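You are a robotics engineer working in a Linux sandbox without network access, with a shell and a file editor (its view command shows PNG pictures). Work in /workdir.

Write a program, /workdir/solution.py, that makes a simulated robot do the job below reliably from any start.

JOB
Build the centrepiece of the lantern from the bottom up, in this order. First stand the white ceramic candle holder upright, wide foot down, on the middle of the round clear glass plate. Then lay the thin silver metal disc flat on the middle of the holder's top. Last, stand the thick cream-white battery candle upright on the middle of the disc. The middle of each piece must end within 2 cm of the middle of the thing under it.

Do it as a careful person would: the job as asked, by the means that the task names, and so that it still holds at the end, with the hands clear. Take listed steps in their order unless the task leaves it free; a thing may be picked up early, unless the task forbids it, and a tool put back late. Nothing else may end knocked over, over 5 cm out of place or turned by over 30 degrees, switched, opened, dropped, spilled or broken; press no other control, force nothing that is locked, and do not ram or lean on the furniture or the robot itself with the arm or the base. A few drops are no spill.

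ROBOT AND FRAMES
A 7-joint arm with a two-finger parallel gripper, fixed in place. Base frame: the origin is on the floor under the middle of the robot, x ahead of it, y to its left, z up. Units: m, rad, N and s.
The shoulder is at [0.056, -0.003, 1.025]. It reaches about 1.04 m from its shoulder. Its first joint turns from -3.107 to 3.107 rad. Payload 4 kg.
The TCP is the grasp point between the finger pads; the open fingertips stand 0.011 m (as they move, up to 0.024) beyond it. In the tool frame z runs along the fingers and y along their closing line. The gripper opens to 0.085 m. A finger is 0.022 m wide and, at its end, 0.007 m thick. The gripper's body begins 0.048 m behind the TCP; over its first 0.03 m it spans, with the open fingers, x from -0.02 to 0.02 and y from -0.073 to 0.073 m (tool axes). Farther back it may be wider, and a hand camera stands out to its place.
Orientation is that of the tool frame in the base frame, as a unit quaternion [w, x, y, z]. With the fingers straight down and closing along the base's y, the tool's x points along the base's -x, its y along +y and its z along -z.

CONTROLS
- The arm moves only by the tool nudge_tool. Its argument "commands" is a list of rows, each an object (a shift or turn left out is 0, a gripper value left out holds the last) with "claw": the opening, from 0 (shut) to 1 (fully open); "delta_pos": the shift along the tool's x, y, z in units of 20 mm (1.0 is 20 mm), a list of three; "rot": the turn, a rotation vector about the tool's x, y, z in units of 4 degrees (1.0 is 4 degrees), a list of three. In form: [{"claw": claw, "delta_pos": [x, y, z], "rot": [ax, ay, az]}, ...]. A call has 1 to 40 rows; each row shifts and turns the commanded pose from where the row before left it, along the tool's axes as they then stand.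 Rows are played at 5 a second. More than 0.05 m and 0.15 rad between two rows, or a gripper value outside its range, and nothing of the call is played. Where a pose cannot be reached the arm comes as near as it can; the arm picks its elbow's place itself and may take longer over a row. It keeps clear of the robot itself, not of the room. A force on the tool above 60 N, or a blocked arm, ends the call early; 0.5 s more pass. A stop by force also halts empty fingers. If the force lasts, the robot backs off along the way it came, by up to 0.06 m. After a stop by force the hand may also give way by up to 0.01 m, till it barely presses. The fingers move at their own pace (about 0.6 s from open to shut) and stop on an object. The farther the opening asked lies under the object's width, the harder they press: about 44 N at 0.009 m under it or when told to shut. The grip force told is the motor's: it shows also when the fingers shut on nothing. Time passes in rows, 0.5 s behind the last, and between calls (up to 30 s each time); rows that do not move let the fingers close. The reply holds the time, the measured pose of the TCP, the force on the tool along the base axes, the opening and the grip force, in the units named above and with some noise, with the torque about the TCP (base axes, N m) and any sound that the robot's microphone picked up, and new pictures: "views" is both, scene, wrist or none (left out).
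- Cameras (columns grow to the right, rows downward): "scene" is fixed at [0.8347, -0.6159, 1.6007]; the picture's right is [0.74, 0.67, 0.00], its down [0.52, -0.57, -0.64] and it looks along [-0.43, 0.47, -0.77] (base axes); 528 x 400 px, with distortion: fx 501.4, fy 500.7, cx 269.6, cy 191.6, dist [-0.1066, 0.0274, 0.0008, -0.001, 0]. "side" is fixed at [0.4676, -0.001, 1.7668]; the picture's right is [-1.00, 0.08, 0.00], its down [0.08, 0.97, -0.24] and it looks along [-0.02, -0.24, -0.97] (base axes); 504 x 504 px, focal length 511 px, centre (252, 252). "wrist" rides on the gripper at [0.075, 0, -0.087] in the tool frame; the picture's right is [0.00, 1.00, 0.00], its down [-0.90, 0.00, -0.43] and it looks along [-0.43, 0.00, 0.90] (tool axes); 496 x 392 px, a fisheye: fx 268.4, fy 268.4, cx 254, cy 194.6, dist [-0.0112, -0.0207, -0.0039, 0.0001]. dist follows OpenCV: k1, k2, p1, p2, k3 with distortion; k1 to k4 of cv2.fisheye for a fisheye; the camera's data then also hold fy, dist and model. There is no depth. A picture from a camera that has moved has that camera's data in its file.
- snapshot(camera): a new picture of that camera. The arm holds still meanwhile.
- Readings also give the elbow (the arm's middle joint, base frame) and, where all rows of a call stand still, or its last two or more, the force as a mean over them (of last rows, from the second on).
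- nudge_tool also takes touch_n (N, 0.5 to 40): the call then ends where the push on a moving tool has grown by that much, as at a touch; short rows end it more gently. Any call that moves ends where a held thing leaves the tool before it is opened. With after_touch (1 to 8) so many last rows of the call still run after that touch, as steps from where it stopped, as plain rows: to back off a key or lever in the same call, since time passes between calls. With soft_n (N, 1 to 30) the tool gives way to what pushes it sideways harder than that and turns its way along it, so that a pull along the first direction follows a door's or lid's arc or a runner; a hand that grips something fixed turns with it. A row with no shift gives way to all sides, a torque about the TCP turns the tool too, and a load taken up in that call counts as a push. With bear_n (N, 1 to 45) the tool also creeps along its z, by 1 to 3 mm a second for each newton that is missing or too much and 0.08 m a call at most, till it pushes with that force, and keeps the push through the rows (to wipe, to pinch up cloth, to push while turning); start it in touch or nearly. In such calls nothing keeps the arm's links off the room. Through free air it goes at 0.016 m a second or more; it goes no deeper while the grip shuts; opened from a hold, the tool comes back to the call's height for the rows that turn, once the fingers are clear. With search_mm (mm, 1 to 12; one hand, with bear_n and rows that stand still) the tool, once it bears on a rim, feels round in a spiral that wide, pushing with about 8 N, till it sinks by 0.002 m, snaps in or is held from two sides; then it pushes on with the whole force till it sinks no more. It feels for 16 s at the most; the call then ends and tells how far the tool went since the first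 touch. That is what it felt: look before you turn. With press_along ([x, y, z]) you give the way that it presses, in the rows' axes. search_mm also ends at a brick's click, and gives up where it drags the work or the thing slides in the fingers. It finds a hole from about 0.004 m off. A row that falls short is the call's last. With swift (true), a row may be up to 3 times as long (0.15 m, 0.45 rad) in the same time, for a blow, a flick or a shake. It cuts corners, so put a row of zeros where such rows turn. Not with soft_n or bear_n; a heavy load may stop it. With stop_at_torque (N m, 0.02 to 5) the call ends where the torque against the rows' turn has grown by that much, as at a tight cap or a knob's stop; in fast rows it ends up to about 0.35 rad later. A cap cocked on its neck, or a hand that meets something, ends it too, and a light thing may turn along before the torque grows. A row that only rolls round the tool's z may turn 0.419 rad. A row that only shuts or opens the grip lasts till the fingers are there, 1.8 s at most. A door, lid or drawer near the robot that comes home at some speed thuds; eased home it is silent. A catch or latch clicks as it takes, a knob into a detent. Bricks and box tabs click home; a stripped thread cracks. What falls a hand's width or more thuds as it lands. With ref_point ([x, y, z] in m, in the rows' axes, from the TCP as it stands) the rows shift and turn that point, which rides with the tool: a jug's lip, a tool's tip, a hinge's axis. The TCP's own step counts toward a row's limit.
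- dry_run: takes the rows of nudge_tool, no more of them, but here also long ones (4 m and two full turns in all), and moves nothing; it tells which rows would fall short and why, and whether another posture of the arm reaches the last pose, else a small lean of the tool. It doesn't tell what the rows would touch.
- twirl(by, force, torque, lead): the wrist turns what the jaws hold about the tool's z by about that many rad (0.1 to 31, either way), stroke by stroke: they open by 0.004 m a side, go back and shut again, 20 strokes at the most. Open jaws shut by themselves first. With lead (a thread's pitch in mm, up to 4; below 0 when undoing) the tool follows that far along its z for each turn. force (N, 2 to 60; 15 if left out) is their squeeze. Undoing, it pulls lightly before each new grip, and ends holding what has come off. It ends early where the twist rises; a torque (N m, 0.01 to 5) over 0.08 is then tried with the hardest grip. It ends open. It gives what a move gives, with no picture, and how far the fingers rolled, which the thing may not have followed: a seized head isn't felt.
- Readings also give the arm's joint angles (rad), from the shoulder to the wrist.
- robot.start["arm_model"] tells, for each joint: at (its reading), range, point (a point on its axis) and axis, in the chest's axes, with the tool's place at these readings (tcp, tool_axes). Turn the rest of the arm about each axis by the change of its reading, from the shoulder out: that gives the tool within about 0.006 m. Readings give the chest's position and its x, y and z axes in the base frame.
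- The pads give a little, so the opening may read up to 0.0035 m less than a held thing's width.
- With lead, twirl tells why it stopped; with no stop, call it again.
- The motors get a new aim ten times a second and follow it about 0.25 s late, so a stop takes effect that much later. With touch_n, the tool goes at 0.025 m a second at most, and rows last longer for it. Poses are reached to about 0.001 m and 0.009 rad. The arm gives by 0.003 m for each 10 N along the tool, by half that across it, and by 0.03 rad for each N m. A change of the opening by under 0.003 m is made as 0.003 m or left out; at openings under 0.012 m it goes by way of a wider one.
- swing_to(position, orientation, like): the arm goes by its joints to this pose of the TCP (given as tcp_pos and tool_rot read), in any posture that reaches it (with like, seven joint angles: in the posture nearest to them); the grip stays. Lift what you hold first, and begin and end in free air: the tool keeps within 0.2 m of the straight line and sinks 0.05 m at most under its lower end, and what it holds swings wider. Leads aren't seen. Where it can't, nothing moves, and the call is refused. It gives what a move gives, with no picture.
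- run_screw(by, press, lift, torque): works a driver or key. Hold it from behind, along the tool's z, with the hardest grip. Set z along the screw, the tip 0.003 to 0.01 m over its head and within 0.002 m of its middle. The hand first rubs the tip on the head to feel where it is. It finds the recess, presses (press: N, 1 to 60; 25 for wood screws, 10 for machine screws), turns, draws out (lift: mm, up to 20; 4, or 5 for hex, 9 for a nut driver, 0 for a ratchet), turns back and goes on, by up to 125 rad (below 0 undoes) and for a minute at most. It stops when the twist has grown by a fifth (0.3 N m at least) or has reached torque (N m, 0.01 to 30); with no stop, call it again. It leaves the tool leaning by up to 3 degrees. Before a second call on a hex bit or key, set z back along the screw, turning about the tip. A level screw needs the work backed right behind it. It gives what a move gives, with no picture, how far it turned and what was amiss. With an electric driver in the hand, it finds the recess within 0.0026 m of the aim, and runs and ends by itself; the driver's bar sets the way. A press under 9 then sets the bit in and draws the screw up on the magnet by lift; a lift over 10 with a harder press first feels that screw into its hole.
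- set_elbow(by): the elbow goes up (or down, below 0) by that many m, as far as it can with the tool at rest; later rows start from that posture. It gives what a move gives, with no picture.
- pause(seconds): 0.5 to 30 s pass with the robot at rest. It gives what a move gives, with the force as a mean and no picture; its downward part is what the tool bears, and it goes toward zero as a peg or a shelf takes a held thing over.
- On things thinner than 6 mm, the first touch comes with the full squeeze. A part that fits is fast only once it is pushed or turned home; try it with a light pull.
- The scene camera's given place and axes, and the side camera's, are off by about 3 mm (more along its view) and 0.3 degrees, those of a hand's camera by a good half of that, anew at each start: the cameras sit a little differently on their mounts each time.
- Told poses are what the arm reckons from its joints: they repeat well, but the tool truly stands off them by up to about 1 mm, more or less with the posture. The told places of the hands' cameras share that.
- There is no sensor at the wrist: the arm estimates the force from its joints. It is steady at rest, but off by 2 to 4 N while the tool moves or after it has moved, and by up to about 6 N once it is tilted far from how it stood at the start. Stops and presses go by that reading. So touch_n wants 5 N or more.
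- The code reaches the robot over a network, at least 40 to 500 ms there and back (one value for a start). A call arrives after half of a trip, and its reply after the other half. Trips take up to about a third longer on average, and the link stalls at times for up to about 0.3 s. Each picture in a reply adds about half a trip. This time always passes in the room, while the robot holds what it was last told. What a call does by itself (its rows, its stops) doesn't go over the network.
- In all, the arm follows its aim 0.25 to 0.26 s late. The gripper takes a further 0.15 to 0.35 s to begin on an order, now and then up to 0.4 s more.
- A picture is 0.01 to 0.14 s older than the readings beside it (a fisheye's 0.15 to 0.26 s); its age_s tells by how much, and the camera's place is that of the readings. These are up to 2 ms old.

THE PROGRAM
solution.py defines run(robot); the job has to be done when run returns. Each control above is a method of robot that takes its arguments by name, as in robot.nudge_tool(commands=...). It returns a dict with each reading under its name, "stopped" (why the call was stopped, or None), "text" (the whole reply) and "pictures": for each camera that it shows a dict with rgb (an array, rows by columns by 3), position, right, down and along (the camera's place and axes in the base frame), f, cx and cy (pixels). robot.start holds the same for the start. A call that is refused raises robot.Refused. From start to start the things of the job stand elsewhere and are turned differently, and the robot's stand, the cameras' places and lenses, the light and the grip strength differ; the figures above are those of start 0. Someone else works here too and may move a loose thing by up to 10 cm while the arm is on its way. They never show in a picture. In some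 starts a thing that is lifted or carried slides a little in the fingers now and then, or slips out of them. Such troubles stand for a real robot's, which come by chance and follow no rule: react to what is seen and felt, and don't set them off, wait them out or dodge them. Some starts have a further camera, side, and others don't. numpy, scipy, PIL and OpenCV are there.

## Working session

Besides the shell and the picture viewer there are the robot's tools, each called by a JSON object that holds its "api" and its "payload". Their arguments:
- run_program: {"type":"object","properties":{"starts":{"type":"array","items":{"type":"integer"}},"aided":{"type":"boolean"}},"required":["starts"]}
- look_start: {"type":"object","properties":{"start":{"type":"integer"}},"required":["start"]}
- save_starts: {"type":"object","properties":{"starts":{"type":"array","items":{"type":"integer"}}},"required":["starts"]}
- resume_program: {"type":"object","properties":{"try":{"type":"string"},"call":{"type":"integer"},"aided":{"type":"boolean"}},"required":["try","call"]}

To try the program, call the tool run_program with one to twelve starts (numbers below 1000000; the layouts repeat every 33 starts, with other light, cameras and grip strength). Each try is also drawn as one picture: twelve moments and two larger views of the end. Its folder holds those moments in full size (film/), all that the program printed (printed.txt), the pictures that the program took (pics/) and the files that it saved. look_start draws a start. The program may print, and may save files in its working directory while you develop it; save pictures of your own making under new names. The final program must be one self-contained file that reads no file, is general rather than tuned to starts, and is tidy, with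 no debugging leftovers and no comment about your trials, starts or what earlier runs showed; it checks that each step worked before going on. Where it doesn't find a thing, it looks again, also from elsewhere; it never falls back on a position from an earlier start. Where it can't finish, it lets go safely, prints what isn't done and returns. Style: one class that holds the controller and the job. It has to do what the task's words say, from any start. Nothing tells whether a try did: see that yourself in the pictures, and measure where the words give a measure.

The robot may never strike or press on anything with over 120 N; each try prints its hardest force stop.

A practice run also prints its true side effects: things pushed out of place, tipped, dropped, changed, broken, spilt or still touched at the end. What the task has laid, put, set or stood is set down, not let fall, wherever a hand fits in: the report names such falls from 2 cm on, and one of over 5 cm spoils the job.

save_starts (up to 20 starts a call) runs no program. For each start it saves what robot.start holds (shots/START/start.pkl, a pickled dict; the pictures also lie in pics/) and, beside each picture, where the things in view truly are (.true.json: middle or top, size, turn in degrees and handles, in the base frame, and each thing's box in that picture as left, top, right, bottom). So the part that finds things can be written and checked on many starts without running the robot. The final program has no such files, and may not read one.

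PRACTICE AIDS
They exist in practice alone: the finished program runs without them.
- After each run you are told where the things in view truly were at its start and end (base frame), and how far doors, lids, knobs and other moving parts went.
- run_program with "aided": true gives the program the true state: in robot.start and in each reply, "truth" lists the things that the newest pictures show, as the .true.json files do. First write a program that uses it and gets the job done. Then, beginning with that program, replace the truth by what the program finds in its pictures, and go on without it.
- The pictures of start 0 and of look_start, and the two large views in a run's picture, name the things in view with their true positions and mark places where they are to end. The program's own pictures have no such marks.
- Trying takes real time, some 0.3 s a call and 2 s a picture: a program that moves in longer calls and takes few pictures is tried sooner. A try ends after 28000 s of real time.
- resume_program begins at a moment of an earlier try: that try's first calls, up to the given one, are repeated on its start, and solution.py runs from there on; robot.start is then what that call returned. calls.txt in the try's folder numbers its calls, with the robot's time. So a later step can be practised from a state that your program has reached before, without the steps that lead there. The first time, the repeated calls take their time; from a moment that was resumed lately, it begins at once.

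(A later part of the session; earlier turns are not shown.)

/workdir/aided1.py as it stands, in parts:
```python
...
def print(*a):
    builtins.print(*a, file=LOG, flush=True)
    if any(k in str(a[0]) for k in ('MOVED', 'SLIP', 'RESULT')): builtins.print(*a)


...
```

```bash
cd /workdir; ls; cat aided1.py
```

```text
aided1.py
crop.py
data.py
e1.py
e2.py
e3.py
geo.py
lib0.py
lst.py
m1.py
mont.py
pics
runs
shots
solution.py
st1.py
start0
sv.py
sv2.py
t1.py
t2.py
v
vis.py
import pickle
import cv2
import numpy as np
from scipy.spatial.transform import Rotation

TABLE = 0.76
UP = np.array([0.0, 0.0, 1.0])
UPPER_ARM, FOREARM, HAND = 0.421, 0.314, 0.3095
SIDE_DIP = np.radians(20)
DOWN = np.pi / 2
HAND_BALLS = np.array(
    [[0, s * y, z, r] for s in (-1, 1) for y, z, r in
     ((0.047, 0.005, 0.013), (0.052, -0.02, 0.016), (0.056, -0.045, 0.02), (0.053, -0.07, 0.022), (0.02, -0.068, 0.022))]
    + [[0, 0, -0.11, 0.042], [0.075, 0, -0.10, 0.03], [0.06, 0, -0.18, 0.045]]
    + [[0, 0, -z, 0.05] for z in (0.16, 0.21, 0.26, 0.31)])
SIZE = {'holder': (0.045, 0.116), 'disc': (0.0415, 0.003), 'candle': (0.036, 0.103), 'plate': (0.1, 0.004)}
NAMES = {'holder': 'candle holder', 'disc': 'metal disc', 'candle': 'battery candle', 'plate': 'round glass plate'}


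import builtins
LOG = open('log.txt', 'w')
def print(*a):
    builtins.print(*a, file=LOG, flush=True)
    if any(k in str(a[0]) for k in ('MOVED', 'SLIP', 'RESULT')): builtins.print(*a)


class Slip(Exception):
    pass


class Job:
    def __init__(self, robot):
        self.robot = robot
        self.state = robot.start
        self.claw = 1.0
        self.shots = []
        self.truth = {}
        self.take(robot.start)
        model = robot.start['arm_model']
        self.shoulder = np.array(model['point'][0]) * [1, 1, 0] + robot.start['chest position']

    def take(self, rep):
        if 'tcp_pos' in rep:
            self.state = rep
        for t in rep.get('truth') or []:
            for k, n in NAMES.items():
                if t['name'] == n and ('centre' in t or k == 'plate'):
                    t = dict(t); t['pos'] = np.array(t.get('centre') or t['top'])
                    if k in self.truth and np.linalg.norm(self.truth[k]['pos'][:2] - t['pos'][:2]) > 0.01 and self.claw == 1:
                        print('   MOVED', k, self.truth[k]['pos'], t['pos'], t.get('tilt'), 'tcp', self.state['tcp_pos'], self.state['clock'])
                    self.truth[k] = t
        return rep

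    def snap(self, cam='wrist', tag=''):
        pic = self.take(self.robot.snapshot(camera=cam))['pictures'][cam]
        self.shots.append(dict(tag=tag, cam=cam, pic=pic, p=self.tcp, R=self.axes, width=self.state['width'], truth=dict(self.truth)))
        return pic

    @property
    def tcp(self):
        return np.array(self.state['tcp_pos'])

    @property
    def axes(self):
        return Rotation.from_quat(np.roll(self.state['tool_rot'], -1)).as_matrix()

    @staticmethod
    def flat(a):
        return np.array([np.cos(a), np.sin(a), 0.0])

    def frame(self, heading, dip):
        h = self.flat(heading)
        z = h * np.cos(dip) - UP * np.sin(dip)
        x = h * np.sin(dip) + UP * np.cos(dip)
        return np.column_stack([x, np.cross(z, x), z])

    def pose(self):
        R, q = self.axes, self.state['joint angles']
        a = np.arctan2(R[0, 1], -R[1, 1])
        a += 2 * np.pi * np.round((q[0] + q[6] - a) / (2 * np.pi))
        return np.array([*self.tcp, a, np.arctan2(-R[2, 2], R[:, 2] @ self.flat(a))])

    def bearing(self, p):
        return np.arctan2(p[1] - self.shoulder[1], p[0] - self.shoulder[0])

    def wrist(self, pose):
        return pose[:3] - HAND * self.frame(*pose[3:])[:, 2] - self.shoulder

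    def posture(self, pose, bend):
        w = self.wrist(pose)
        d = min(np.linalg.norm(w), UPPER_ARM + FOREARM - 1e-3)
        q1 = np.arctan2(w[1], w[0])
        q2 = np.arctan2(np.hypot(w[0], w[1]), w[2]) - np.arccos((UPPER_ARM**2 + d * d - FOREARM**2) / (2 * UPPER_ARM * d))
        q4 = np.pi - np.arccos((UPPER_ARM**2 + FOREARM**2 - d * d) / (2 * UPPER_ARM * FOREARM))
        a, b, c = Rotation.from_matrix(self.frame(q1, q2 + q4 - DOWN).T @ self.frame(*pose[3:])).as_euler('ZYZ')
        if bend > 0:
            a, b, c = a - np.copysign(np.pi, a), -b, c - np.copysign(np.pi, c)
        return [q1, q2, 0.0, q4, -a, -b, -c]

    def rows(self, way, step, turn=0.1):
        here, R, rows = self.pose(), self.axes, []
        p = here[:3]
        for goal in way:
            goal = np.array(goal, float)
            d = goal - here
            n = int(max(1, np.ceil(np.linalg.norm(d[:3]) / step), np.ceil(np.linalg.norm(d[3:]) / turn)))
            for k in range(1, n + 1):
                nxt = here + d * k / n
                R1 = self.frame(*nxt[3:])
                rows.append({'claw': self.claw, 'delta_pos': (R.T @ (nxt[:3] - p) / 0.02).tolist(),
                             'rot': (Rotation.from_matrix(R.T @ R1).as_rotvec() / np.radians(4)).tolist()})
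                p, R = nxt[:3], R1
            here = goal
        return rows

    def go(self, *way, step=0.035, turn=0.12, **kw):
        rows = self.rows(way, step, turn)
        for k in range(0, len(rows), 40):
            rep = self.take(self.robot.nudge_tool(commands=rows[k:k + 40], **kw))
            if rep['stopped']:
                break
        e = self.pose() - way[-1]
        print('go', np.round(way[-1], 3), 'err', np.round(e * 1000), 'F', rep['force'], 'w', rep['width'], rep['finger_force'], 'q', np.round(rep['joint angles'], 2), 't', rep['clock'], (rep['stopped'] or '')[:60], [l for l in rep['text'].split('\n') if 'sound' in l or 'hear' in l])
        if rep['stopped'] and 'left the tool' in rep['stopped']:
            raise Slip()
        return rep['stopped']

    def swing(self, pose, bend):
        quat = np.roll(Rotation.from_matrix(self.frame(*pose[3:])).as_quat(), 1)
        like = self.posture(pose, bend)
        rep = self.take(self.robot.swing_to(position=list(pose[:3]), orientation=quat.tolist(), like=[float(v) for v in like]))
        print('swing', np.round(like, 2), rep['joint angles'], rep['clock'], rep['stopped'])

    def grip(self, width):
        self.claw = float(np.clip(width / 0.0853, 0, 1))
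        rep = self.take(self.robot.nudge_tool(commands=[{'claw': self.claw}]))
        print('grip', width, rep['width'], rep['finger_force'], rep['force'], rep['tcp_pos'])

    def clearance(self, pose, things, load=0.0):
        balls = pose[:3] + HAND_BALLS[:, :3] @ self.frame(*pose[3:]).T
        gap = 1.0
        for xy, r, top in things:
            out = np.linalg.norm(balls[:, :2] - xy[:2], axis=1) - r
            over = balls[:, 2] - top
            gap = min(gap, np.min(np.where(over > 0, np.hypot(np.maximum(out, 0), over), out) - HAND_BALLS[:, 3]))
            if load:
                gap = min(gap, np.linalg.norm(pose[:2] - xy[:2]) - r - load)
        return gap

    def reach_cost(self, pose):
        w = self.wrist(pose)
        d = np.linalg.norm(w)
        if d > 0.72 or d < 0.27 or np.hypot(w[0], w[1]) < 0.24:
            return np.inf
        return max(0, 0.36 - d) * 10 + max(0, d - 0.66) * 10

    def way_cost(self, way, things, load=0.0):
        worst_gap, worst_reach = 1.0, 0.0
        for a, b in zip(way, way[1:]):
            n = int(np.linalg.norm((b - a) * [1, 1, 1, 0.25, 0.25]) / 0.025) + 2
            for s in np.linspace(0, 1, n):
                pose = a + (b - a) * s
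                worst_gap = min(worst_gap, self.clearance(pose, things, load))
                worst_reach = max(worst_reach, self.reach_cost(pose))
        return worst_reach + max(0, 0.04 - worst_gap) * 40 + (100 if worst_gap < 0.008 else 0)

    def thing(self, k):
        return self.truth[k]['pos'], SIZE[k][0], self.truth[k]['foot_top_z'][1]

    def tr(self, k):
        t = self.truth[k]
        return t['centre'], t['tilt'], 'off', np.round((t['pos'] - self.tcp) * 1000).tolist()

    def at(self, k):
        return self.truth[k]['pos'][:2]

    def view_pose(self, xy, z, height):
        """camera straight down over xy"""
        a = self.bearing(xy)
        for dip in np.radians([65, 55, 45]):
            R = self.frame(a, dip)
            for back in (0, 0.04, 0.08):
                pose = np.array([*(np.array([*xy, z + height]) - back * self.flat(a) - R @ [0.075, 0, -0.087]), a, dip])
                if self.reach_cost(pose) < 0.5:
                    return pose
        return pose

    def side_ends(self, xy, z, things):
        out = []
        for rel in np.radians(np.arange(-110, 111, 10)):
            g = np.array([*xy, z, self.bearing(xy) + rel, SIDE_DIP])
            back = self.shift(g, -0.09)
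            high = back + [0, 0, 0.17, 0, 0]
            c = self.way_cost([high, back, g], things) + 0.3 * abs(rel)
            if c < 50:
                out.append((c, g))
        return sorted(out, key=lambda t: t[0])

    def shift(self, pose, dz, dx=0.0):
        return pose + [*(self.frame(*pose[3:]) @ [dx, 0, dz]), 0, 0]

    def route(self, a, b, things, load):
        d = b - a
        side = np.array([-d[1], d[0], 0, 0, 0]) / (np.hypot(d[0], d[1]) + 1e-9)
        ways = [[a, b]] + [[a, a + d * s + side * o, b] for s in (0.1, 0.5) for o in (-0.14, -0.07, -0.03, 0.03, 0.07, 0.14)]
        costs = [self.way_cost(w, things, load) + sum(np.linalg.norm((q - p)[:2]) for p, q in zip(w, w[1:])) for w in ways]
        return min(costs), ways[int(np.argmin(costs))]

    def put_down(self, goal):
        self.go(goal + [0, 0, 0.008, 0, 0], step=0.01)
        self.go(goal - [0, 0, 0.012, 0, 0], step=0.001, touch_n=6)

    def holder(self):
        for attempt in range(4):
            self.go(self.view_pose(self.at('holder'), TABLE + 0.116, 0.25)); self.snap(tag='holder_top'); self.snap('scene', 'holder_top')
            things = [self.thing('candle')]
            best = None
            up = np.array([0, 0, 0.035, 0, 0])
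            for c1, g in self.side_ends(self.at('holder'), TABLE + 0.068, things)[:6]:
                for c2, e in self.side_ends(self.at('plate'), TABLE + 0.072, things)[:3]:
                    c3, way = self.route(g + up, e + up, things, 0.045)
                    c = c1 + c2 + c3 + 0.2 * abs(g[3] - e[3])
                    if best is None or c < best[0]:
                        best = c, g, e, way
            c, g, e, way = best
            print('plan', c, np.round(way, 3))
            back = self.shift(g, -0.09)
            self.swing(back + [0, 0, 0.17, 0, 0], -1)
            self.snap(tag='holder_high')
            print(self.robot.dry_run(commands=self.rows([back, g, *way, e, self.shift(e, -0.09)], 0.06, 0.3)[:40])['text'])
            self.go(back); self.snap(tag='holder_back')
            if np.linalg.norm(self.at('holder') - g[:2]) > 0.01:
                self.go(back + [0, 0, 0.17, 0, 0]); self.swing(self.view_pose(self.at('holder'), TABLE + 0.116, 0.25), 1)
                continue
            self.go(g, step=0.015); self.snap(tag='holder_at')
            try:
                self.grip(0)
                self.go(way[0], step=0.01); self.snap(tag='holder_lift'); print('  in hand', self.tr('holder'))
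                self.go(*way[1:], step=0.02, turn=0.08); self.snap(tag='holder_over'); self.snap('scene', 'holder_over'); print('  in hand', self.tr('holder'))
                e[:2] = self.tcp[:2] + self.at('plate') - self.at('holder')
                self.put_down(e)
                ok = True
            except Slip:
                ok = False
                self.snap(tag='slip'); self.snap('scene', 'slip'); print('SLIP holder', self.tr('holder'))
            self.grip(1)
            back = self.shift(self.pose(), -0.09)
            self.go(back, step=0.015); self.go(back + [0, 0, 0.17, 0, 0])
            self.swing(self.view_pose(self.at('plate'), TABLE + 0.12, 0.25), 1)
            self.snap(tag='holder_placed'); self.snap('scene', 'holder_placed'); print('  placed', self.tr('holder'), self.at('plate'))
            if ok or self.truth['holder']['tilt'] > 10:
                return ok

    def disc(self):
        for attempt in range(4):
            self.go(self.view_pose(self.at('disc'), TABLE + 0.003, 0.33)); self.snap(tag='disc_top')
            xy = self.at('disc')
            things = [self.thing('candle'), self.thing('holder')]
            g = np.array([*xy, TABLE + 0.011, self.bearing(xy), DOWN])
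            while np.linalg.norm(self.wrist(g + [0, 0, 0.03, 0, 0])) > 0.725:
                g[4] -= 0.02
            land = g - [*(0.028 * self.flat(g[3])), 0, 0]
            self.go(land + [0, 0, 0.13, 0, 0], land + [0, 0, 0.05, 0, 0]); self.snap(tag='disc_hover')
            if np.linalg.norm(self.at('disc') - g[:2]) > 0.005:
                self.go(land + [0, 0, 0.15, 0, 0])
                continue
            self.go(land + [0, 0, 0.01, 0, 0], step=0.015); self.snap(tag='disc_low')
            self.go(land - [0, 0, 0.01, 0, 0], step=0.001, touch_n=5)
            g[2] = self.tcp[2]
            self.go(g + [0, 0, 0.0007, 0, 0], step=0.005); self.snap(tag='disc_slid')
            self.go(g - [0, 0, 0.002, 0, 0], step=0.005)
            try:
                self.grip(0.078)
                self.go(g + [0, 0, 0.03, 0, 0], step=0.005); self.snap(tag='disc_lift'); print('  in hand', self.tr('disc'))
                e = np.array([*self.at('holder'), g[2] + 0.12 + 0.001, self.bearing(self.at('holder')), DOWN])
                stage = e + [*(-0.09 * self.flat(e[3]) + 0.03 * UP), 0, 0]
                rise = self.pose(); rise[2] = stage[2]; rise[:2] -= 0.03 * self.flat(g[3])[:2]
                self.go(rise, stage, step=0.02); self.snap(tag='disc_stage'); print('  in hand', self.tr('disc'))
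                e[:2] = self.tcp[:2] + self.at('holder') - self.at('disc')
                self.go(e + [0, 0, 0.03, 0, 0], step=0.02); self.snap(tag='disc_over')
                self.put_down(e)
                ok = True
            except Slip:
                ok = False
                self.snap(tag='slip'); self.snap('scene', 'slip'); print('SLIP disc', self.tr('disc'))
            self.grip(1)
            p = self.pose()
            self.go(p + [0, 0, 0.02, 0, 0], step=0.005)
            p[2] = TABLE + 0.18
            self.go(p, self.view_pose(self.at('plate'), TABLE + 0.12, 0.22))
            self.snap(tag='disc_placed'); self.snap('scene', 'disc_placed'); print('  placed', self.tr('disc'), self.at('holder'))
            if ok or self.truth['disc']['tilt'] % 180 > 10:
                return ok

    def candle(self):
        dip = np.radians(62)
        for attempt in range(4):
            self.go(self.view_pose(self.at('candle'), TABLE + 0.08, 0.25)); self.snap(tag='candle_top')
            xy = self.at('candle')
            g = np.array([*xy, TABLE + 0.06, self.bearing(xy), dip])
            self.go(g + [0, 0, 0.08, 0, 0]); self.snap(tag='candle_hover')
            if np.linalg.norm(self.at('candle') - g[:2]) > 0.005:
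                continue
            self.go(g, step=0.015); self.snap(tag='candle_at')
            try:
                self.grip(0.062)
                self.go(g + [0, 0, 0.03, 0, 0], step=0.01); self.snap(tag='candle_lift'); print('  in hand', self.tr('candle'))
                e = np.array([*self.at('disc'), g[2] + 0.122, self.bearing(self.at('disc')), dip])
                stage = e + [*(-0.09 * self.flat(e[3]) + 0.03 * UP), 0, 0]
                rise = self.pose(); rise[2] = stage[2]
                self.go(rise, stage, step=0.02); self.snap(tag='candle_stage'); print('  in hand', self.tr('candle'))
                e[:2] = self.tcp[:2] + self.at('disc') - self.at('candle')
                self.go(e + [0, 0, 0.03, 0, 0], step=0.02); self.snap(tag='candle_over')
                self.put_down(e)
                ok = True
            except Slip:
                ok = False
                self.snap(tag='slip'); self.snap('scene', 'slip'); print('SLIP candle', self.tr('candle'))
            self.grip(1)
            p = self.pose()
            self.go(self.shift(p, -0.07), step=0.015)
            self.go(self.view_pose(self.at('plate'), TABLE + 0.2, 0.22))
            self.snap(tag='candle_placed'); self.snap('scene', 'candle_placed'); print('  placed', self.tr('candle'), self.at('disc'))
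            if ok or self.truth['candle']['tilt'] > 10:
                return ok

    def run(self):
        mid = np.mean([self.at(k) for k in NAMES], axis=0)
        self.go(self.view_pose(mid, TABLE, 0.45)); self.snap(tag='survey'); self.snap('scene', 'survey')
        self.go(self.view_pose(self.at('plate'), TABLE, 0.35)); self.snap(tag='plate_top')
        print('RESULT', self.holder() and self.disc() and self.candle())


def run(robot):
    job = Job(robot)
    try:
        job.run()
    finally:
        pickle.dump(job.shots, open('shots.pkl', 'wb'))
```

```bash
cd /workdir; cat geo.py; echo ------; cat vis.py; echo ------; cat data.py; echo -----; cat t1.py; echo -----; cat t2.py; echo ----; cat sv2.py; echo ---; cat mont.py; nproc; free -g
```

```text
import numpy as np, cv2
def project(pic,P):
    P=np.asarray(P,float); d=P-pic['position']
    x=d@pic['right']; y=d@pic['down']; z=d@pic['along']
    k=pic.get('dist'); fy=pic.get('fy',pic['f'])
    if pic.get('model')=='fisheye':
        r=np.hypot(x,y)+1e-12; t=np.arctan2(r,z); t2=t*t
        td=t*(1+t2*(k[0]+t2*(k[1]+t2*(k[2]+t2*k[3]))))
        u,v=x*td/r,y*td/r
    else:
        u,v=x/z,y/z
        if k is not None:
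            r2=u*u+v*v; g=1+r2*(k[0]+r2*(k[1]+r2*k[4]))
            u,v=u*g+2*k[2]*u*v+k[3]*(r2+2*u*u), v*g+k[2]*(r2+2*v*v)+2*k[3]*u*v
    return np.stack([pic['f']*u+pic['cx'],fy*v+pic['cy']],-1)
def plane(pic,o,a,b,half,res):
    g=np.arange(-half,half+1e-9,res)
    P=o+g[None,:,None]*a+g[:,None,None]*b
    uv=project(pic,P).astype(np.float32)
    return cv2.remap(pic['rgb'][:,:,::-1],uv[...,0],uv[...,1],cv2.INTER_CUBIC)
def grid(im,half,res,step=0.01):
    im=im.copy()
    n=int(round(half/step))
    for k in range(-n,n+1):
        c=int(round((k*step+half)/res))
        if 0<=c<im.shape[0]:
            im[c,::4]=(0,0,255) if k%5==0 else (255,0,0); im[::4,c]=(0,0,255) if k%5==0 else (255,0,0)
    return im
------
import cv2, numpy as np
from geo import project
TABLE=0.76
# kind: rings (radius, weight), height, colour (yellow, green), spread
LOOK={'holder':((0.0445,0.031),0.114,(-0.093,0.043),0.035),
      'disc':((0.0415,),0.003,(-0.128,0.076),0.04),
      'candle':((0.036,0.031),0.08,(0.045,-0.005),0.04),
      'plate':((0.1,),0.004,(-0.018,0.02),0.02)}
def tones(pic):
    if 'tones' not in pic:
        l=np.log(cv2.GaussianBlur(pic['rgb'].astype(np.float32),(0,0),0.7)+8)
        pic['tones']=np.dstack([l.mean(2),(l[...,0]+l[...,1])/2-l[...,2],l[...,1]-l[...,0]])
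    return pic['tones']
def sample(pic,P):
    uv=project(pic,P).astype(np.float32)
    d=P-pic['position']
    uv[d@pic['along']<0.45*np.linalg.norm(d,axis=-1)]=-9
    return cv2.remap(tones(pic),uv[...,0],uv[...,1],cv2.INTER_LINEAR,borderValue=(np.nan,)*3)
def grid(c,half,res):
    n=int(half/res); g=np.arange(-n,n+1)*res
    return np.asarray(c,float)+np.stack([*np.meshgrid(g,g),np.zeros((2*n+1,)*2)],-1)
def edges(pic,P):
    im=cv2.GaussianBlur(sample(pic,P)*np.float32([1,1.5,1.5]),(0,0),0.8)
    gy,gx=np.gradient(im,axis=(0,1))
    E=(gx*gx+gy*gy).sum(2)
    if np.isnan(E).all(): return np.zeros(E.shape+(2,),np.float32)
    floor=3*np.nanpercentile(E,35)+1e-7
    return np.nan_to_num(np.dstack([(gx*gx-gy*gy).sum(2),2*(gx*gy).sum(2)])/(E+floor)[...,None])
def match(field,pts,nrm,res):
    n=int(np.abs(pts).max()/res)+2
    K=np.zeros((2*n+1,2*n+1,2),np.float32)
    ij=np.round(pts/res).astype(int)+n
    np.add.at(K,(ij[:,1],ij[:,0]),np.column_stack([np.cos(2*nrm),np.sin(2*nrm)])/len(nrm))
    return sum(cv2.filter2D(field[...,k],-1,K[...,k],borderType=cv2.BORDER_CONSTANT) for k in (0,1))
A=np.linspace(0,2*np.pi,360,endpoint=False); CIRC=np.stack([np.cos(A),np.sin(A),0*A],-1)
def rings(radii): return np.concatenate([r*CIRC[:,:2] for r in radii]),np.tile(A,len(radii))
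def tint(pic,c,r):
    i=sample(pic,c+np.linspace(.4,.9,6)[:,None,None]*r*CIRC[::6]).reshape(-1,3)
    o=sample(pic,c+(r+np.linspace(.008,.045,6))[:,None,None]*CIRC[::6]).reshape(-1,3)
    i=i[np.isfinite(i[:,0])]
    if len(i)<150: return None
    i=np.median(i,0); o=o[o[:,0]>i[0]-.6]
    if len(o)<40 or i[0]<4.3: return None
    return i-np.median(o,0)
def spot(pic,kind,xy,reach,res,z=None,n=12):
    radii,h,col,spread=LOOK[kind]
    P=grid([*xy,TABLE+h if z is None else z],reach+radii[0]+4*res,res)
    S=match(edges(pic,P),*rings(radii),res)
    S[np.linalg.norm(P[...,:2]-xy,axis=-1)>reach]=0
    k=2*int(0.012/res)+1
    ys,xs=np.nonzero((S==cv2.dilate(S,np.ones((k,k),np.uint8)))&(S>0.1))
    out=[]
    for j in np.argsort(-S[ys,xs])[:n]:
        c=P[ys[j],xs[j]]; t=tint(pic,c,radii[0])
        if t is None: continue
        w=1/(1+(np.linalg.norm(t[1:]-col)/spread)**4+(max(0,abs(t[0])-0.15)/0.2)**2)
        out.append((S[ys[j],xs[j]]*w,c,S[ys[j],xs[j]],t))
    return sorted(out,key=lambda t:-t[0])
def fit(pic,c,radii,window=0.0025):
    c=np.array(c,float); ring=CIRC[::4]
    px=np.linalg.norm(c-pic['position'])/pic['f']
    offs=np.linspace(-1,1,25)*max(window,2*px)
    design=np.concatenate([np.column_stack([ring[:,:2],np.full(len(ring),r)]) for r in radii])
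    for it in range(4):
        prof=np.concatenate([sample(pic,c+(r+offs)[:,None,None]*ring) for r in radii],1)
        g=np.linalg.norm(np.gradient(prof*[1,1.5,1.5],axis=0),axis=2)
        ok=np.isfinite(g).all(0)
        if ok.sum()<20: return c,0,0
        g=np.nan_to_num(g)*np.exp(-0.5*(offs/offs[-1])**2)[:,None]
        w=np.maximum(g-0.6*g.max(0),0)
        d=(offs@w)/(w.sum(0)+1e-12)
        s=np.zeros(3); tol=max(0.0004,0.6*px)
        for k in (3,2,1,1,1):
            wt=ok/(1+((d-design@s)/(k*tol))**2)
            s=np.linalg.lstsq(design*wt[:,None],d*wt,rcond=None)[0]
        c=pic['position']+(c+[s[0],s[1],0]-pic['position'])/(1+s[2])
    good=ok&(np.abs(d-design@s)<1.5*tol)
    return c,good.mean(),ok.mean()
------
import pickle,json,glob,numpy as np
NAMES = {'holder': 'candle holder', 'disc': 'metal disc', 'candle': 'battery candle', 'plate': 'round glass plate'}
def starts():
    for i in sorted(int(p.split('/')[1]) for p in glob.glob('/workdir/shots/*'[9:])):
        s=pickle.load(open(f'shots/{i}/start.pkl','rb')); th={}
        for f in glob.glob(f'shots/{i}/pics/*.true.json'):
            for t in json.load(open(f))['things']:
                for k,n in NAMES.items():
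                    if t['name']==n and ('centre' in t or k=='plate'): th[k]=np.array((t.get('centre') or t['top'])[:2])
        yield i,s,th
def shots(pat='runs/00[78]_*'):
    for d in sorted(glob.glob(pat)):
        try: sh=pickle.load(open(d+'/shots.pkl','rb'))
        except Exception: continue
        for n,s in enumerate(sh):
            s['id']=f"{d[5:]}:{n}:{s['tag']}"
            yield s
-----
from data import *; from vis import *
import time
res={}
def ev(g,name,pic,k,xy):
    o=spot(pic,k,np.array([0.3,-0.35]),0.7,0.0025,n=25)
    tr=[c for c in o if np.linalg.norm(c[1][:2]-xy)<0.02]; fa=[c for c in o if np.linalg.norm(c[1][:2]-xy)>=0.02]
    t=tr[0][0] if tr else 0; f=fa[0][0] if fa else 0
    res.setdefault((k,g),[]).append((t,f,np.linalg.norm(tr[0][1][:2]-xy)*1000 if tr else 0))
    if t<f+0.08: print(name,g,k,'true %.2f false %.2f'%(t,f),np.round(tr[0][2:3],2) if tr else '',np.round(tr[0][3],2) if tr else '','|',np.round(fa[0][1][:2]-xy,2) if fa else '')
t0=time.time()
for i,s,th in starts():
    for cam in ('scene','side'):
        for k in LOOK: ev(cam,i,s['pictures'][cam],k,th[k])
print(time.time()-t0)
np.set_printoptions(precision=2,suppress=True,linewidth=200)
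for k in sorted(res):
    a=np.array(res[k]); print(k,len(a),'true',np.percentile(a[:,0],[0,5,50]),'false',np.percentile(a[:,1],[50,95,100]),'err',np.percentile(a[:,2],[50,95,100]))
-----
from data import *; from vis import *
import sys
res={}
TAGS={'holder':['survey','holder_top','holder_high','holder_back','holder_at','holder_lift','holder_over','holder_placed'],
'disc':['survey','disc_top','disc_hover','disc_low','disc_slid','disc_lift','disc_placed','candle_stage'],
'candle':['survey','candle_top','candle_hover','candle_at','candle_lift','candle_stage','candle_placed'],'plate':['survey','plate_top','holder_placed','disc_placed','candle_placed']}
HALF={'holder':.058,'disc':.002,'candle':.051,'plate':0.004}
for s in shots():
    if s['cam']!='wrist' or ('start8' in s['id'] or 'start7' in s['id']) and s['tag'] in ('disc_placed','candle_stage','candle_placed'): continue
    for k in TAGS:
        if s['tag'] not in TAGS[k] or k not in s['truth']: continue
        t=s['truth'][k]; pic=s['pic']
        base=t['foot_top_z'][0] if 'foot_top_z' in t else .76
        T=np.array([*t['pos'][:2],base+LOOK[k][1]])
        px=np.linalg.norm(T-pic['position'])/pic['f']; r=max(0.0008,1.1*px)
        o=spot(pic,k,T[:2]+[.004,-.003],min(0.3,150*r),r,z=T[2]+0.002)
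        tr=[c for c in o if np.linalg.norm(c[1][:2]-T[:2])<0.015]; fa=[c for c in o if np.linalg.norm(c[1][:2]-T[:2])>=0.015]
        if not tr: print('miss',k,s['id']); continue
        c,q,seen=fit(pic,tr[0][1],LOOK[k][0])
        qf=fit(pic,fa[0][1],LOOK[k][0])[1] if fa else 0
        e=s['R'][:,1]; h=np.cross([0,0,1],e)
        res.setdefault((k,s['tag']),[]).append([tr[0][2],tr[0][0],fa[0][0] if fa else 0,q,qf,(c-T)@h*1000,(c-T)@e*1000,(c-T)[2]*1000])
np.set_printoptions(precision=2,suppress=True,linewidth=220)
for k in res:
    a=np.array(res[k]); print('%-7s%-14s'%k,len(a),'ring min %.2f  score min %.2f med %.2f false max %.2f | q min %.2f falseq max %.2f | fwd %.1f±%.1f lat %.1f±%.1f z %.1f±%.1f'%(a[:,0].min(),a[:,1].min(),np.median(a[:,1]),a[:,2].max(),a[:,3].min(),a[:,4].max(),a[:,5].mean(),a[:,5].std(),a[:,6].mean(),a[:,6].std(),a[:,7].mean(),a[:,7].std()))
for k in [('holder','holder_at'),('disc','disc_hover'),('disc','disc_slid'),('candle','candle_hover')]: print(k,np.array(res[k])[:,6])
----
import pickle,sys,cv2,numpy as np
out=sys.argv[1]; tags=sys.argv[2].split(','); W,H=310,245
rows=[]
for d in sys.argv[3:]:
    sh=pickle.load(open(d+'/shots.pkl','rb')); row=[]
    for t in tags:
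        c=[s for s in sh if s['tag']==t and s['cam']=='wrist']
        im=cv2.resize(c[0]['pic']['rgb'][:,:,::-1],(W,H),interpolation=cv2.INTER_AREA) if c else np.zeros((H,W,3),np.uint8)
        cv2.putText(im,d.split('start')[-1]+' '+t,(5,15),0,0.5,(0,0,255),1); row.append(im)
    rows.append(np.hstack(row))
cv2.imwrite(out,np.vstack(rows))
---
import pickle,sys,cv2,numpy as np
cam=sys.argv[1]; ids=[int(a) for a in sys.argv[3:]]
ims=[]
for i in ids:
    s=pickle.load(open(f'shots/{i}/start.pkl','rb'))
    im=s['pictures'][cam]['rgb'][:,:,::-1].copy()
    cv2.putText(im,str(i),(5,20),0,0.7,(0,0,255),2)
    ims.append(im)
n=3
while len(ims)%n: ims.append(ims[0]*0)
cv2.imwrite(sys.argv[2],np.vstack([np.hstack(ims[k:k+n]) for k in range(0,len(ims),n)]))
2
               total        used        free      shared  buff/cache   available
Mem:               3           0           3           0           0           3
Swap:              0           0           0
```

View /workdir/start0/pics/000_scene.png

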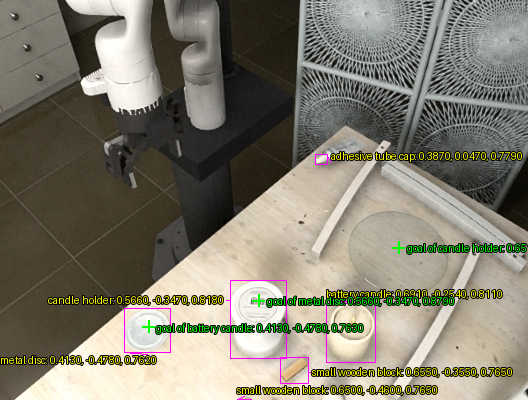

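View /workdir/start0/pics/000_side.png

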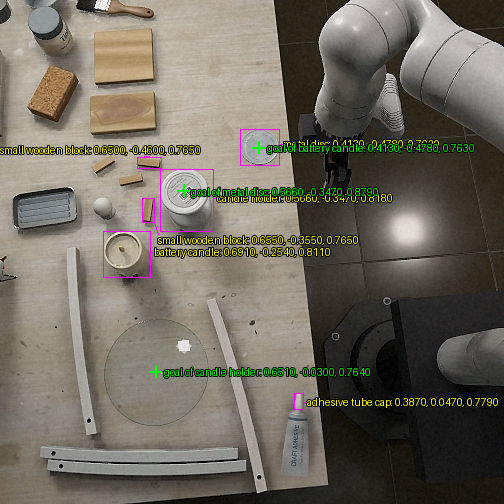

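```bash
cd /workdir; ls runs; python sv2.py v/a.png survey,holder_top,holder_back,holder_over,holder_placed runs/007_start1 runs/007_start2 runs/007_start3 2>&1; python sv2.py v/b.png disc_hover,disc_stage,disc_placed,candle_stage,candle_placed runs/007_start1 runs/007_start2 runs/007_start3; python mont.py side v/c.png 1 3 5 7 8 16; cat lib0.py | head -30; cat sv.py
```

```text
003_start0
004_start0
005_start0
006_start0
006_start1
007_start0
007_start1
008_start2
008_start3
008_start4
008_start5
008_start6
008_start7
008_start8
008_start9
009_start0
009_start2
009_start7
Traceback (most recent call last):
  File "/workdir/sv2.py", line 5, in <module>
    sh=pickle.load(open(d+'/shots.pkl','rb')); row=[]
                   ~~~~^^^^^^^^^^^^^^^^^^^^^
FileNotFoundError: [Errno 2] No such file or directory: 'runs/007_start2/shots.pkl'
import numpy as np, cv2, pickle, time
from scipy.spatial.transform import Rotation as Rot

def q2R(q): return Rot.from_quat([q[1],q[2],q[3],q[0]]).as_matrix()
def R2q(R):
    q=Rot.from_matrix(R).as_quat(); return [float(q[3]),float(q[0]),float(q[1]),float(q[2])]
def tool(az,dip):
    """az: heading, dip: angle of fingers below horizontal. camera on top / on the heading side when dip=90"""
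    h=np.array([np.cos(az),np.sin(az),0]); u=np.array([0,0,1.])
    z=h*np.cos(dip)-u*np.sin(dip); x=h*np.sin(dip)+u*np.cos(dip)
    return np.column_stack([x,np.cross(z,x),z])
class B:
    def __init__(s,robot):
        s.r=robot; s.st=robot.start; s.claw=1.0; s.shots=[]; s.truth={}
        s.take(robot.start)
    def take(s,rep):
        if 'tcp_pos' in rep: s.st=rep
        for t in rep.get('truth') or []:
            if isinstance(t,dict) and 'name' in t: s.truth[t['name']+('_top' if 'top' in t else '')]=t
        return rep
    @property
    def p(s): return np.array(s.st['tcp_pos'])
    @property
    def R(s): return q2R(s.st['tool_rot'])
    def rows(s,way,step=0.03,turn=0.1):
        p,R=s.p,s.R; out=[]
        for p1,R1 in way:
            p1=np.array(p1,float)
            if R1 is None: R1=R
            rv=Rot.from_matrix(R.T@R1).as_rotvec()
import pickle,sys,cv2,numpy as np
sh=pickle.load(open(sys.argv[1]+'/shots.pkl','rb'))
ids=[int(a) for a in sys.argv[3:]] or range(len(sh))
ims=[]
for i in ids:
    im=sh[i]['pic']['rgb'][:,:,::-1].copy()
    im=cv2.resize(im,(496,392))
    cv2.putText(im,f"{i} {sh[i]['tag']}",(5,20),0,0.6,(0,0,255),2)
    ims.append(im)
n=3
while len(ims)%n: ims.append(ims[0]*0)
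cv2.imwrite(sys.argv[2],np.vstack([np.hstack(ims[k:k+n]) for k in range(0,len(ims),n)]))Traceback (most recent call last):
  File "/workdir/sv2.py", line 5, in <module>
    sh=pickle.load(open(d+'/shots.pkl','rb')); row=[]
                   ~~~~^^^^^^^^^^^^^^^^^^^^^
FileNotFoundError: [Errno 2] No such file or directory: 'runs/007_start2/shots.pkl'
```

```bash
cd /workdir; python sv2.py v/a.png survey,holder_top,holder_back,holder_over,holder_placed runs/007_start1 runs/008_start2 runs/008_start3; python sv2.py v/b.png disc_hover,disc_stage,disc_placed,candle_stage,candle_placed runs/007_start1 runs/008_start2 runs/008_start3; python - <<'E'
import pickle
s=pickle.load(open('shots/0/start.pkl','rb'))
print(s.keys()); print(s['text'][:1500]); print({k:(v if k!='rgb' else v.shape) for k,v in s['pictures']['wrist'].items()}); print(s['arm_model'])
E
cat shots/0/pics/*side.true.json | head -c 3000
```

```text
dict_keys(['stopped', 'text', 'clock', 'tcp_pos', 'tool_rot', 'force', 'ft_torque', 'width', 'finger_force', 'joint angles', 'elbow', 'chest position', 'chest axes', 'pictures', 'arm_model'])
clock: 0.0
tcp_pos: [0.3203, -0.3303, 1.0115]
tool_rot: [0.0, 0.001, 1.0, 0.0]
force: [0.0, 0.0, 0.0]
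ft_torque: [0.0, 0.0, 0.0]
width: 0.0853
finger_force: 0.1
joint angles: [-0.864, 0.298, 0.058, 1.616, -0.017, 1.227, -2.218]
elbow: [0.1359, -0.0981, 1.427]
chest position: [-0.0, 0.0001, 1.0248]
chest axes: [[1.0, 0.0, 0.0], [0.0, 1.0, 0.0], [0.0, 0.0, 1.0]]
{'position': array([ 0.245 , -0.3296,  1.0984]), 'right': array([ 2.5e-03,  1.0e+00, -2.0e-04]), 'down': array([ 0.9018, -0.0022,  0.4321]), 'along': array([ 0.4321, -0.0013, -0.9018]), 'f': 268.4, 'cx': 254.0, 'cy': 194.6, 'fy': 268.4, 'dist': array([-0.0112, -0.0207, -0.0039,  0.0001]), 'model': 'fisheye', 'age_s': 0.231, 'rgb': (392, 496, 3)}
{'at': [-0.86394, 0.29828, 0.05725, 1.61617, -0.01798, 1.22679, -2.21779], 'range': [[-3.05433, 3.05433], [-2.19911, 2.19911], [-3.05433, 3.05433], [0.03491, 2.53073], [-3.05433, 3.05433], [-2.04204, 2.04204], [-3.05433, 3.05433]], 'point': [[0.06, 0.0, -0.1284], [0.0559, -0.0035, 0.0], [0.0912, -0.0546, 0.2011], [0.1364, -0.0978, 0.4021], [0.2597, -0.2506, 0.3319], [0.3199, -0.3302, 0.2962], [0.3201, -0.3302, 0.1288]], 'axis': [[0.0, 0.0, 1.0], [0.7604, 0.6494, 0.0], [-0.1908, 0.2234, -0.9559], [0.7947, 0.6068, -0.0168], [-0.567, 0.7519, 0.3364], [0.7985, 0.6021, 0.0001], [-0.0006, 0.0007, 1.0]], 'slides': [False, False, False, False, False, False, False], 'tcp': [0.3202, -0.3303, -0.0133], 'tool_axes': [[-1.0, 0.001, -0.0006], [0.001, 1.0, -0.0007], [0.0006, -0.0007, -1.0]]}
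{"time_s": 0.0, "things": [{"name": "candle holder", "centre": [0.566, -0.347, 0.818], "size": [0.09, 0.09, 0.116], "yaw": -29.0, "tilt": 0, "foot_top_z": [0.76, 0.876], "box": [160, 169, 213, 231]}, {"name": "round glass plate", "top": [0.651, -0.03, 0.764], "size": [0.13, 0.13], "yaw": 0.0}, {"name": "metal disc", "centre": [0.413, -0.478, 0.762], "size": [0.083, 0.083, 0.003], "yaw": -120.0, "tilt": 0, "foot_top_z": [0.76, 0.763], "box": [240, 129, 279, 165]}, {"name": "battery candle", "centre": [0.691, -0.254, 0.811], "size": [0.073, 0.073, 0.103], "yaw": -77.0, "tilt": 0, "foot_top_z": [0.76, 0.863], "box": [103, 231, 150, 277]}, {"name": "metal disc", "top": [0.413, -0.478, 0.763], "size": [0.05, 0.05], "yaw": -120.0}, {"name": "small wooden block", "centre": [0.655, -0.355, 0.765], "size": [0.048, 0.016, 0.01], "yaw": 80.0, "tilt": 0, "foot_top_z": [0.76, 0.769], "box": [142, 198, 154, 222]}, {"name": "small wooden block", "centre": [0.65, -0.46, 0.765], "size": [0.048, 0.016, 0.01], "yaw": -12.0, "tilt": 0, "foot_top_z": [0.76, 0.769], "box": [137, 157, 161, 168]}, {"name": "adhesive tube cap", "centre": [0.387, 0.047, 0.779], "size": [0.017, 0.017, 0.027], "yaw": -9.0, "tilt": 82, "foot_top_z": [0.769, 0.789], "box": [294, 393, 303, 409]}]}
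```

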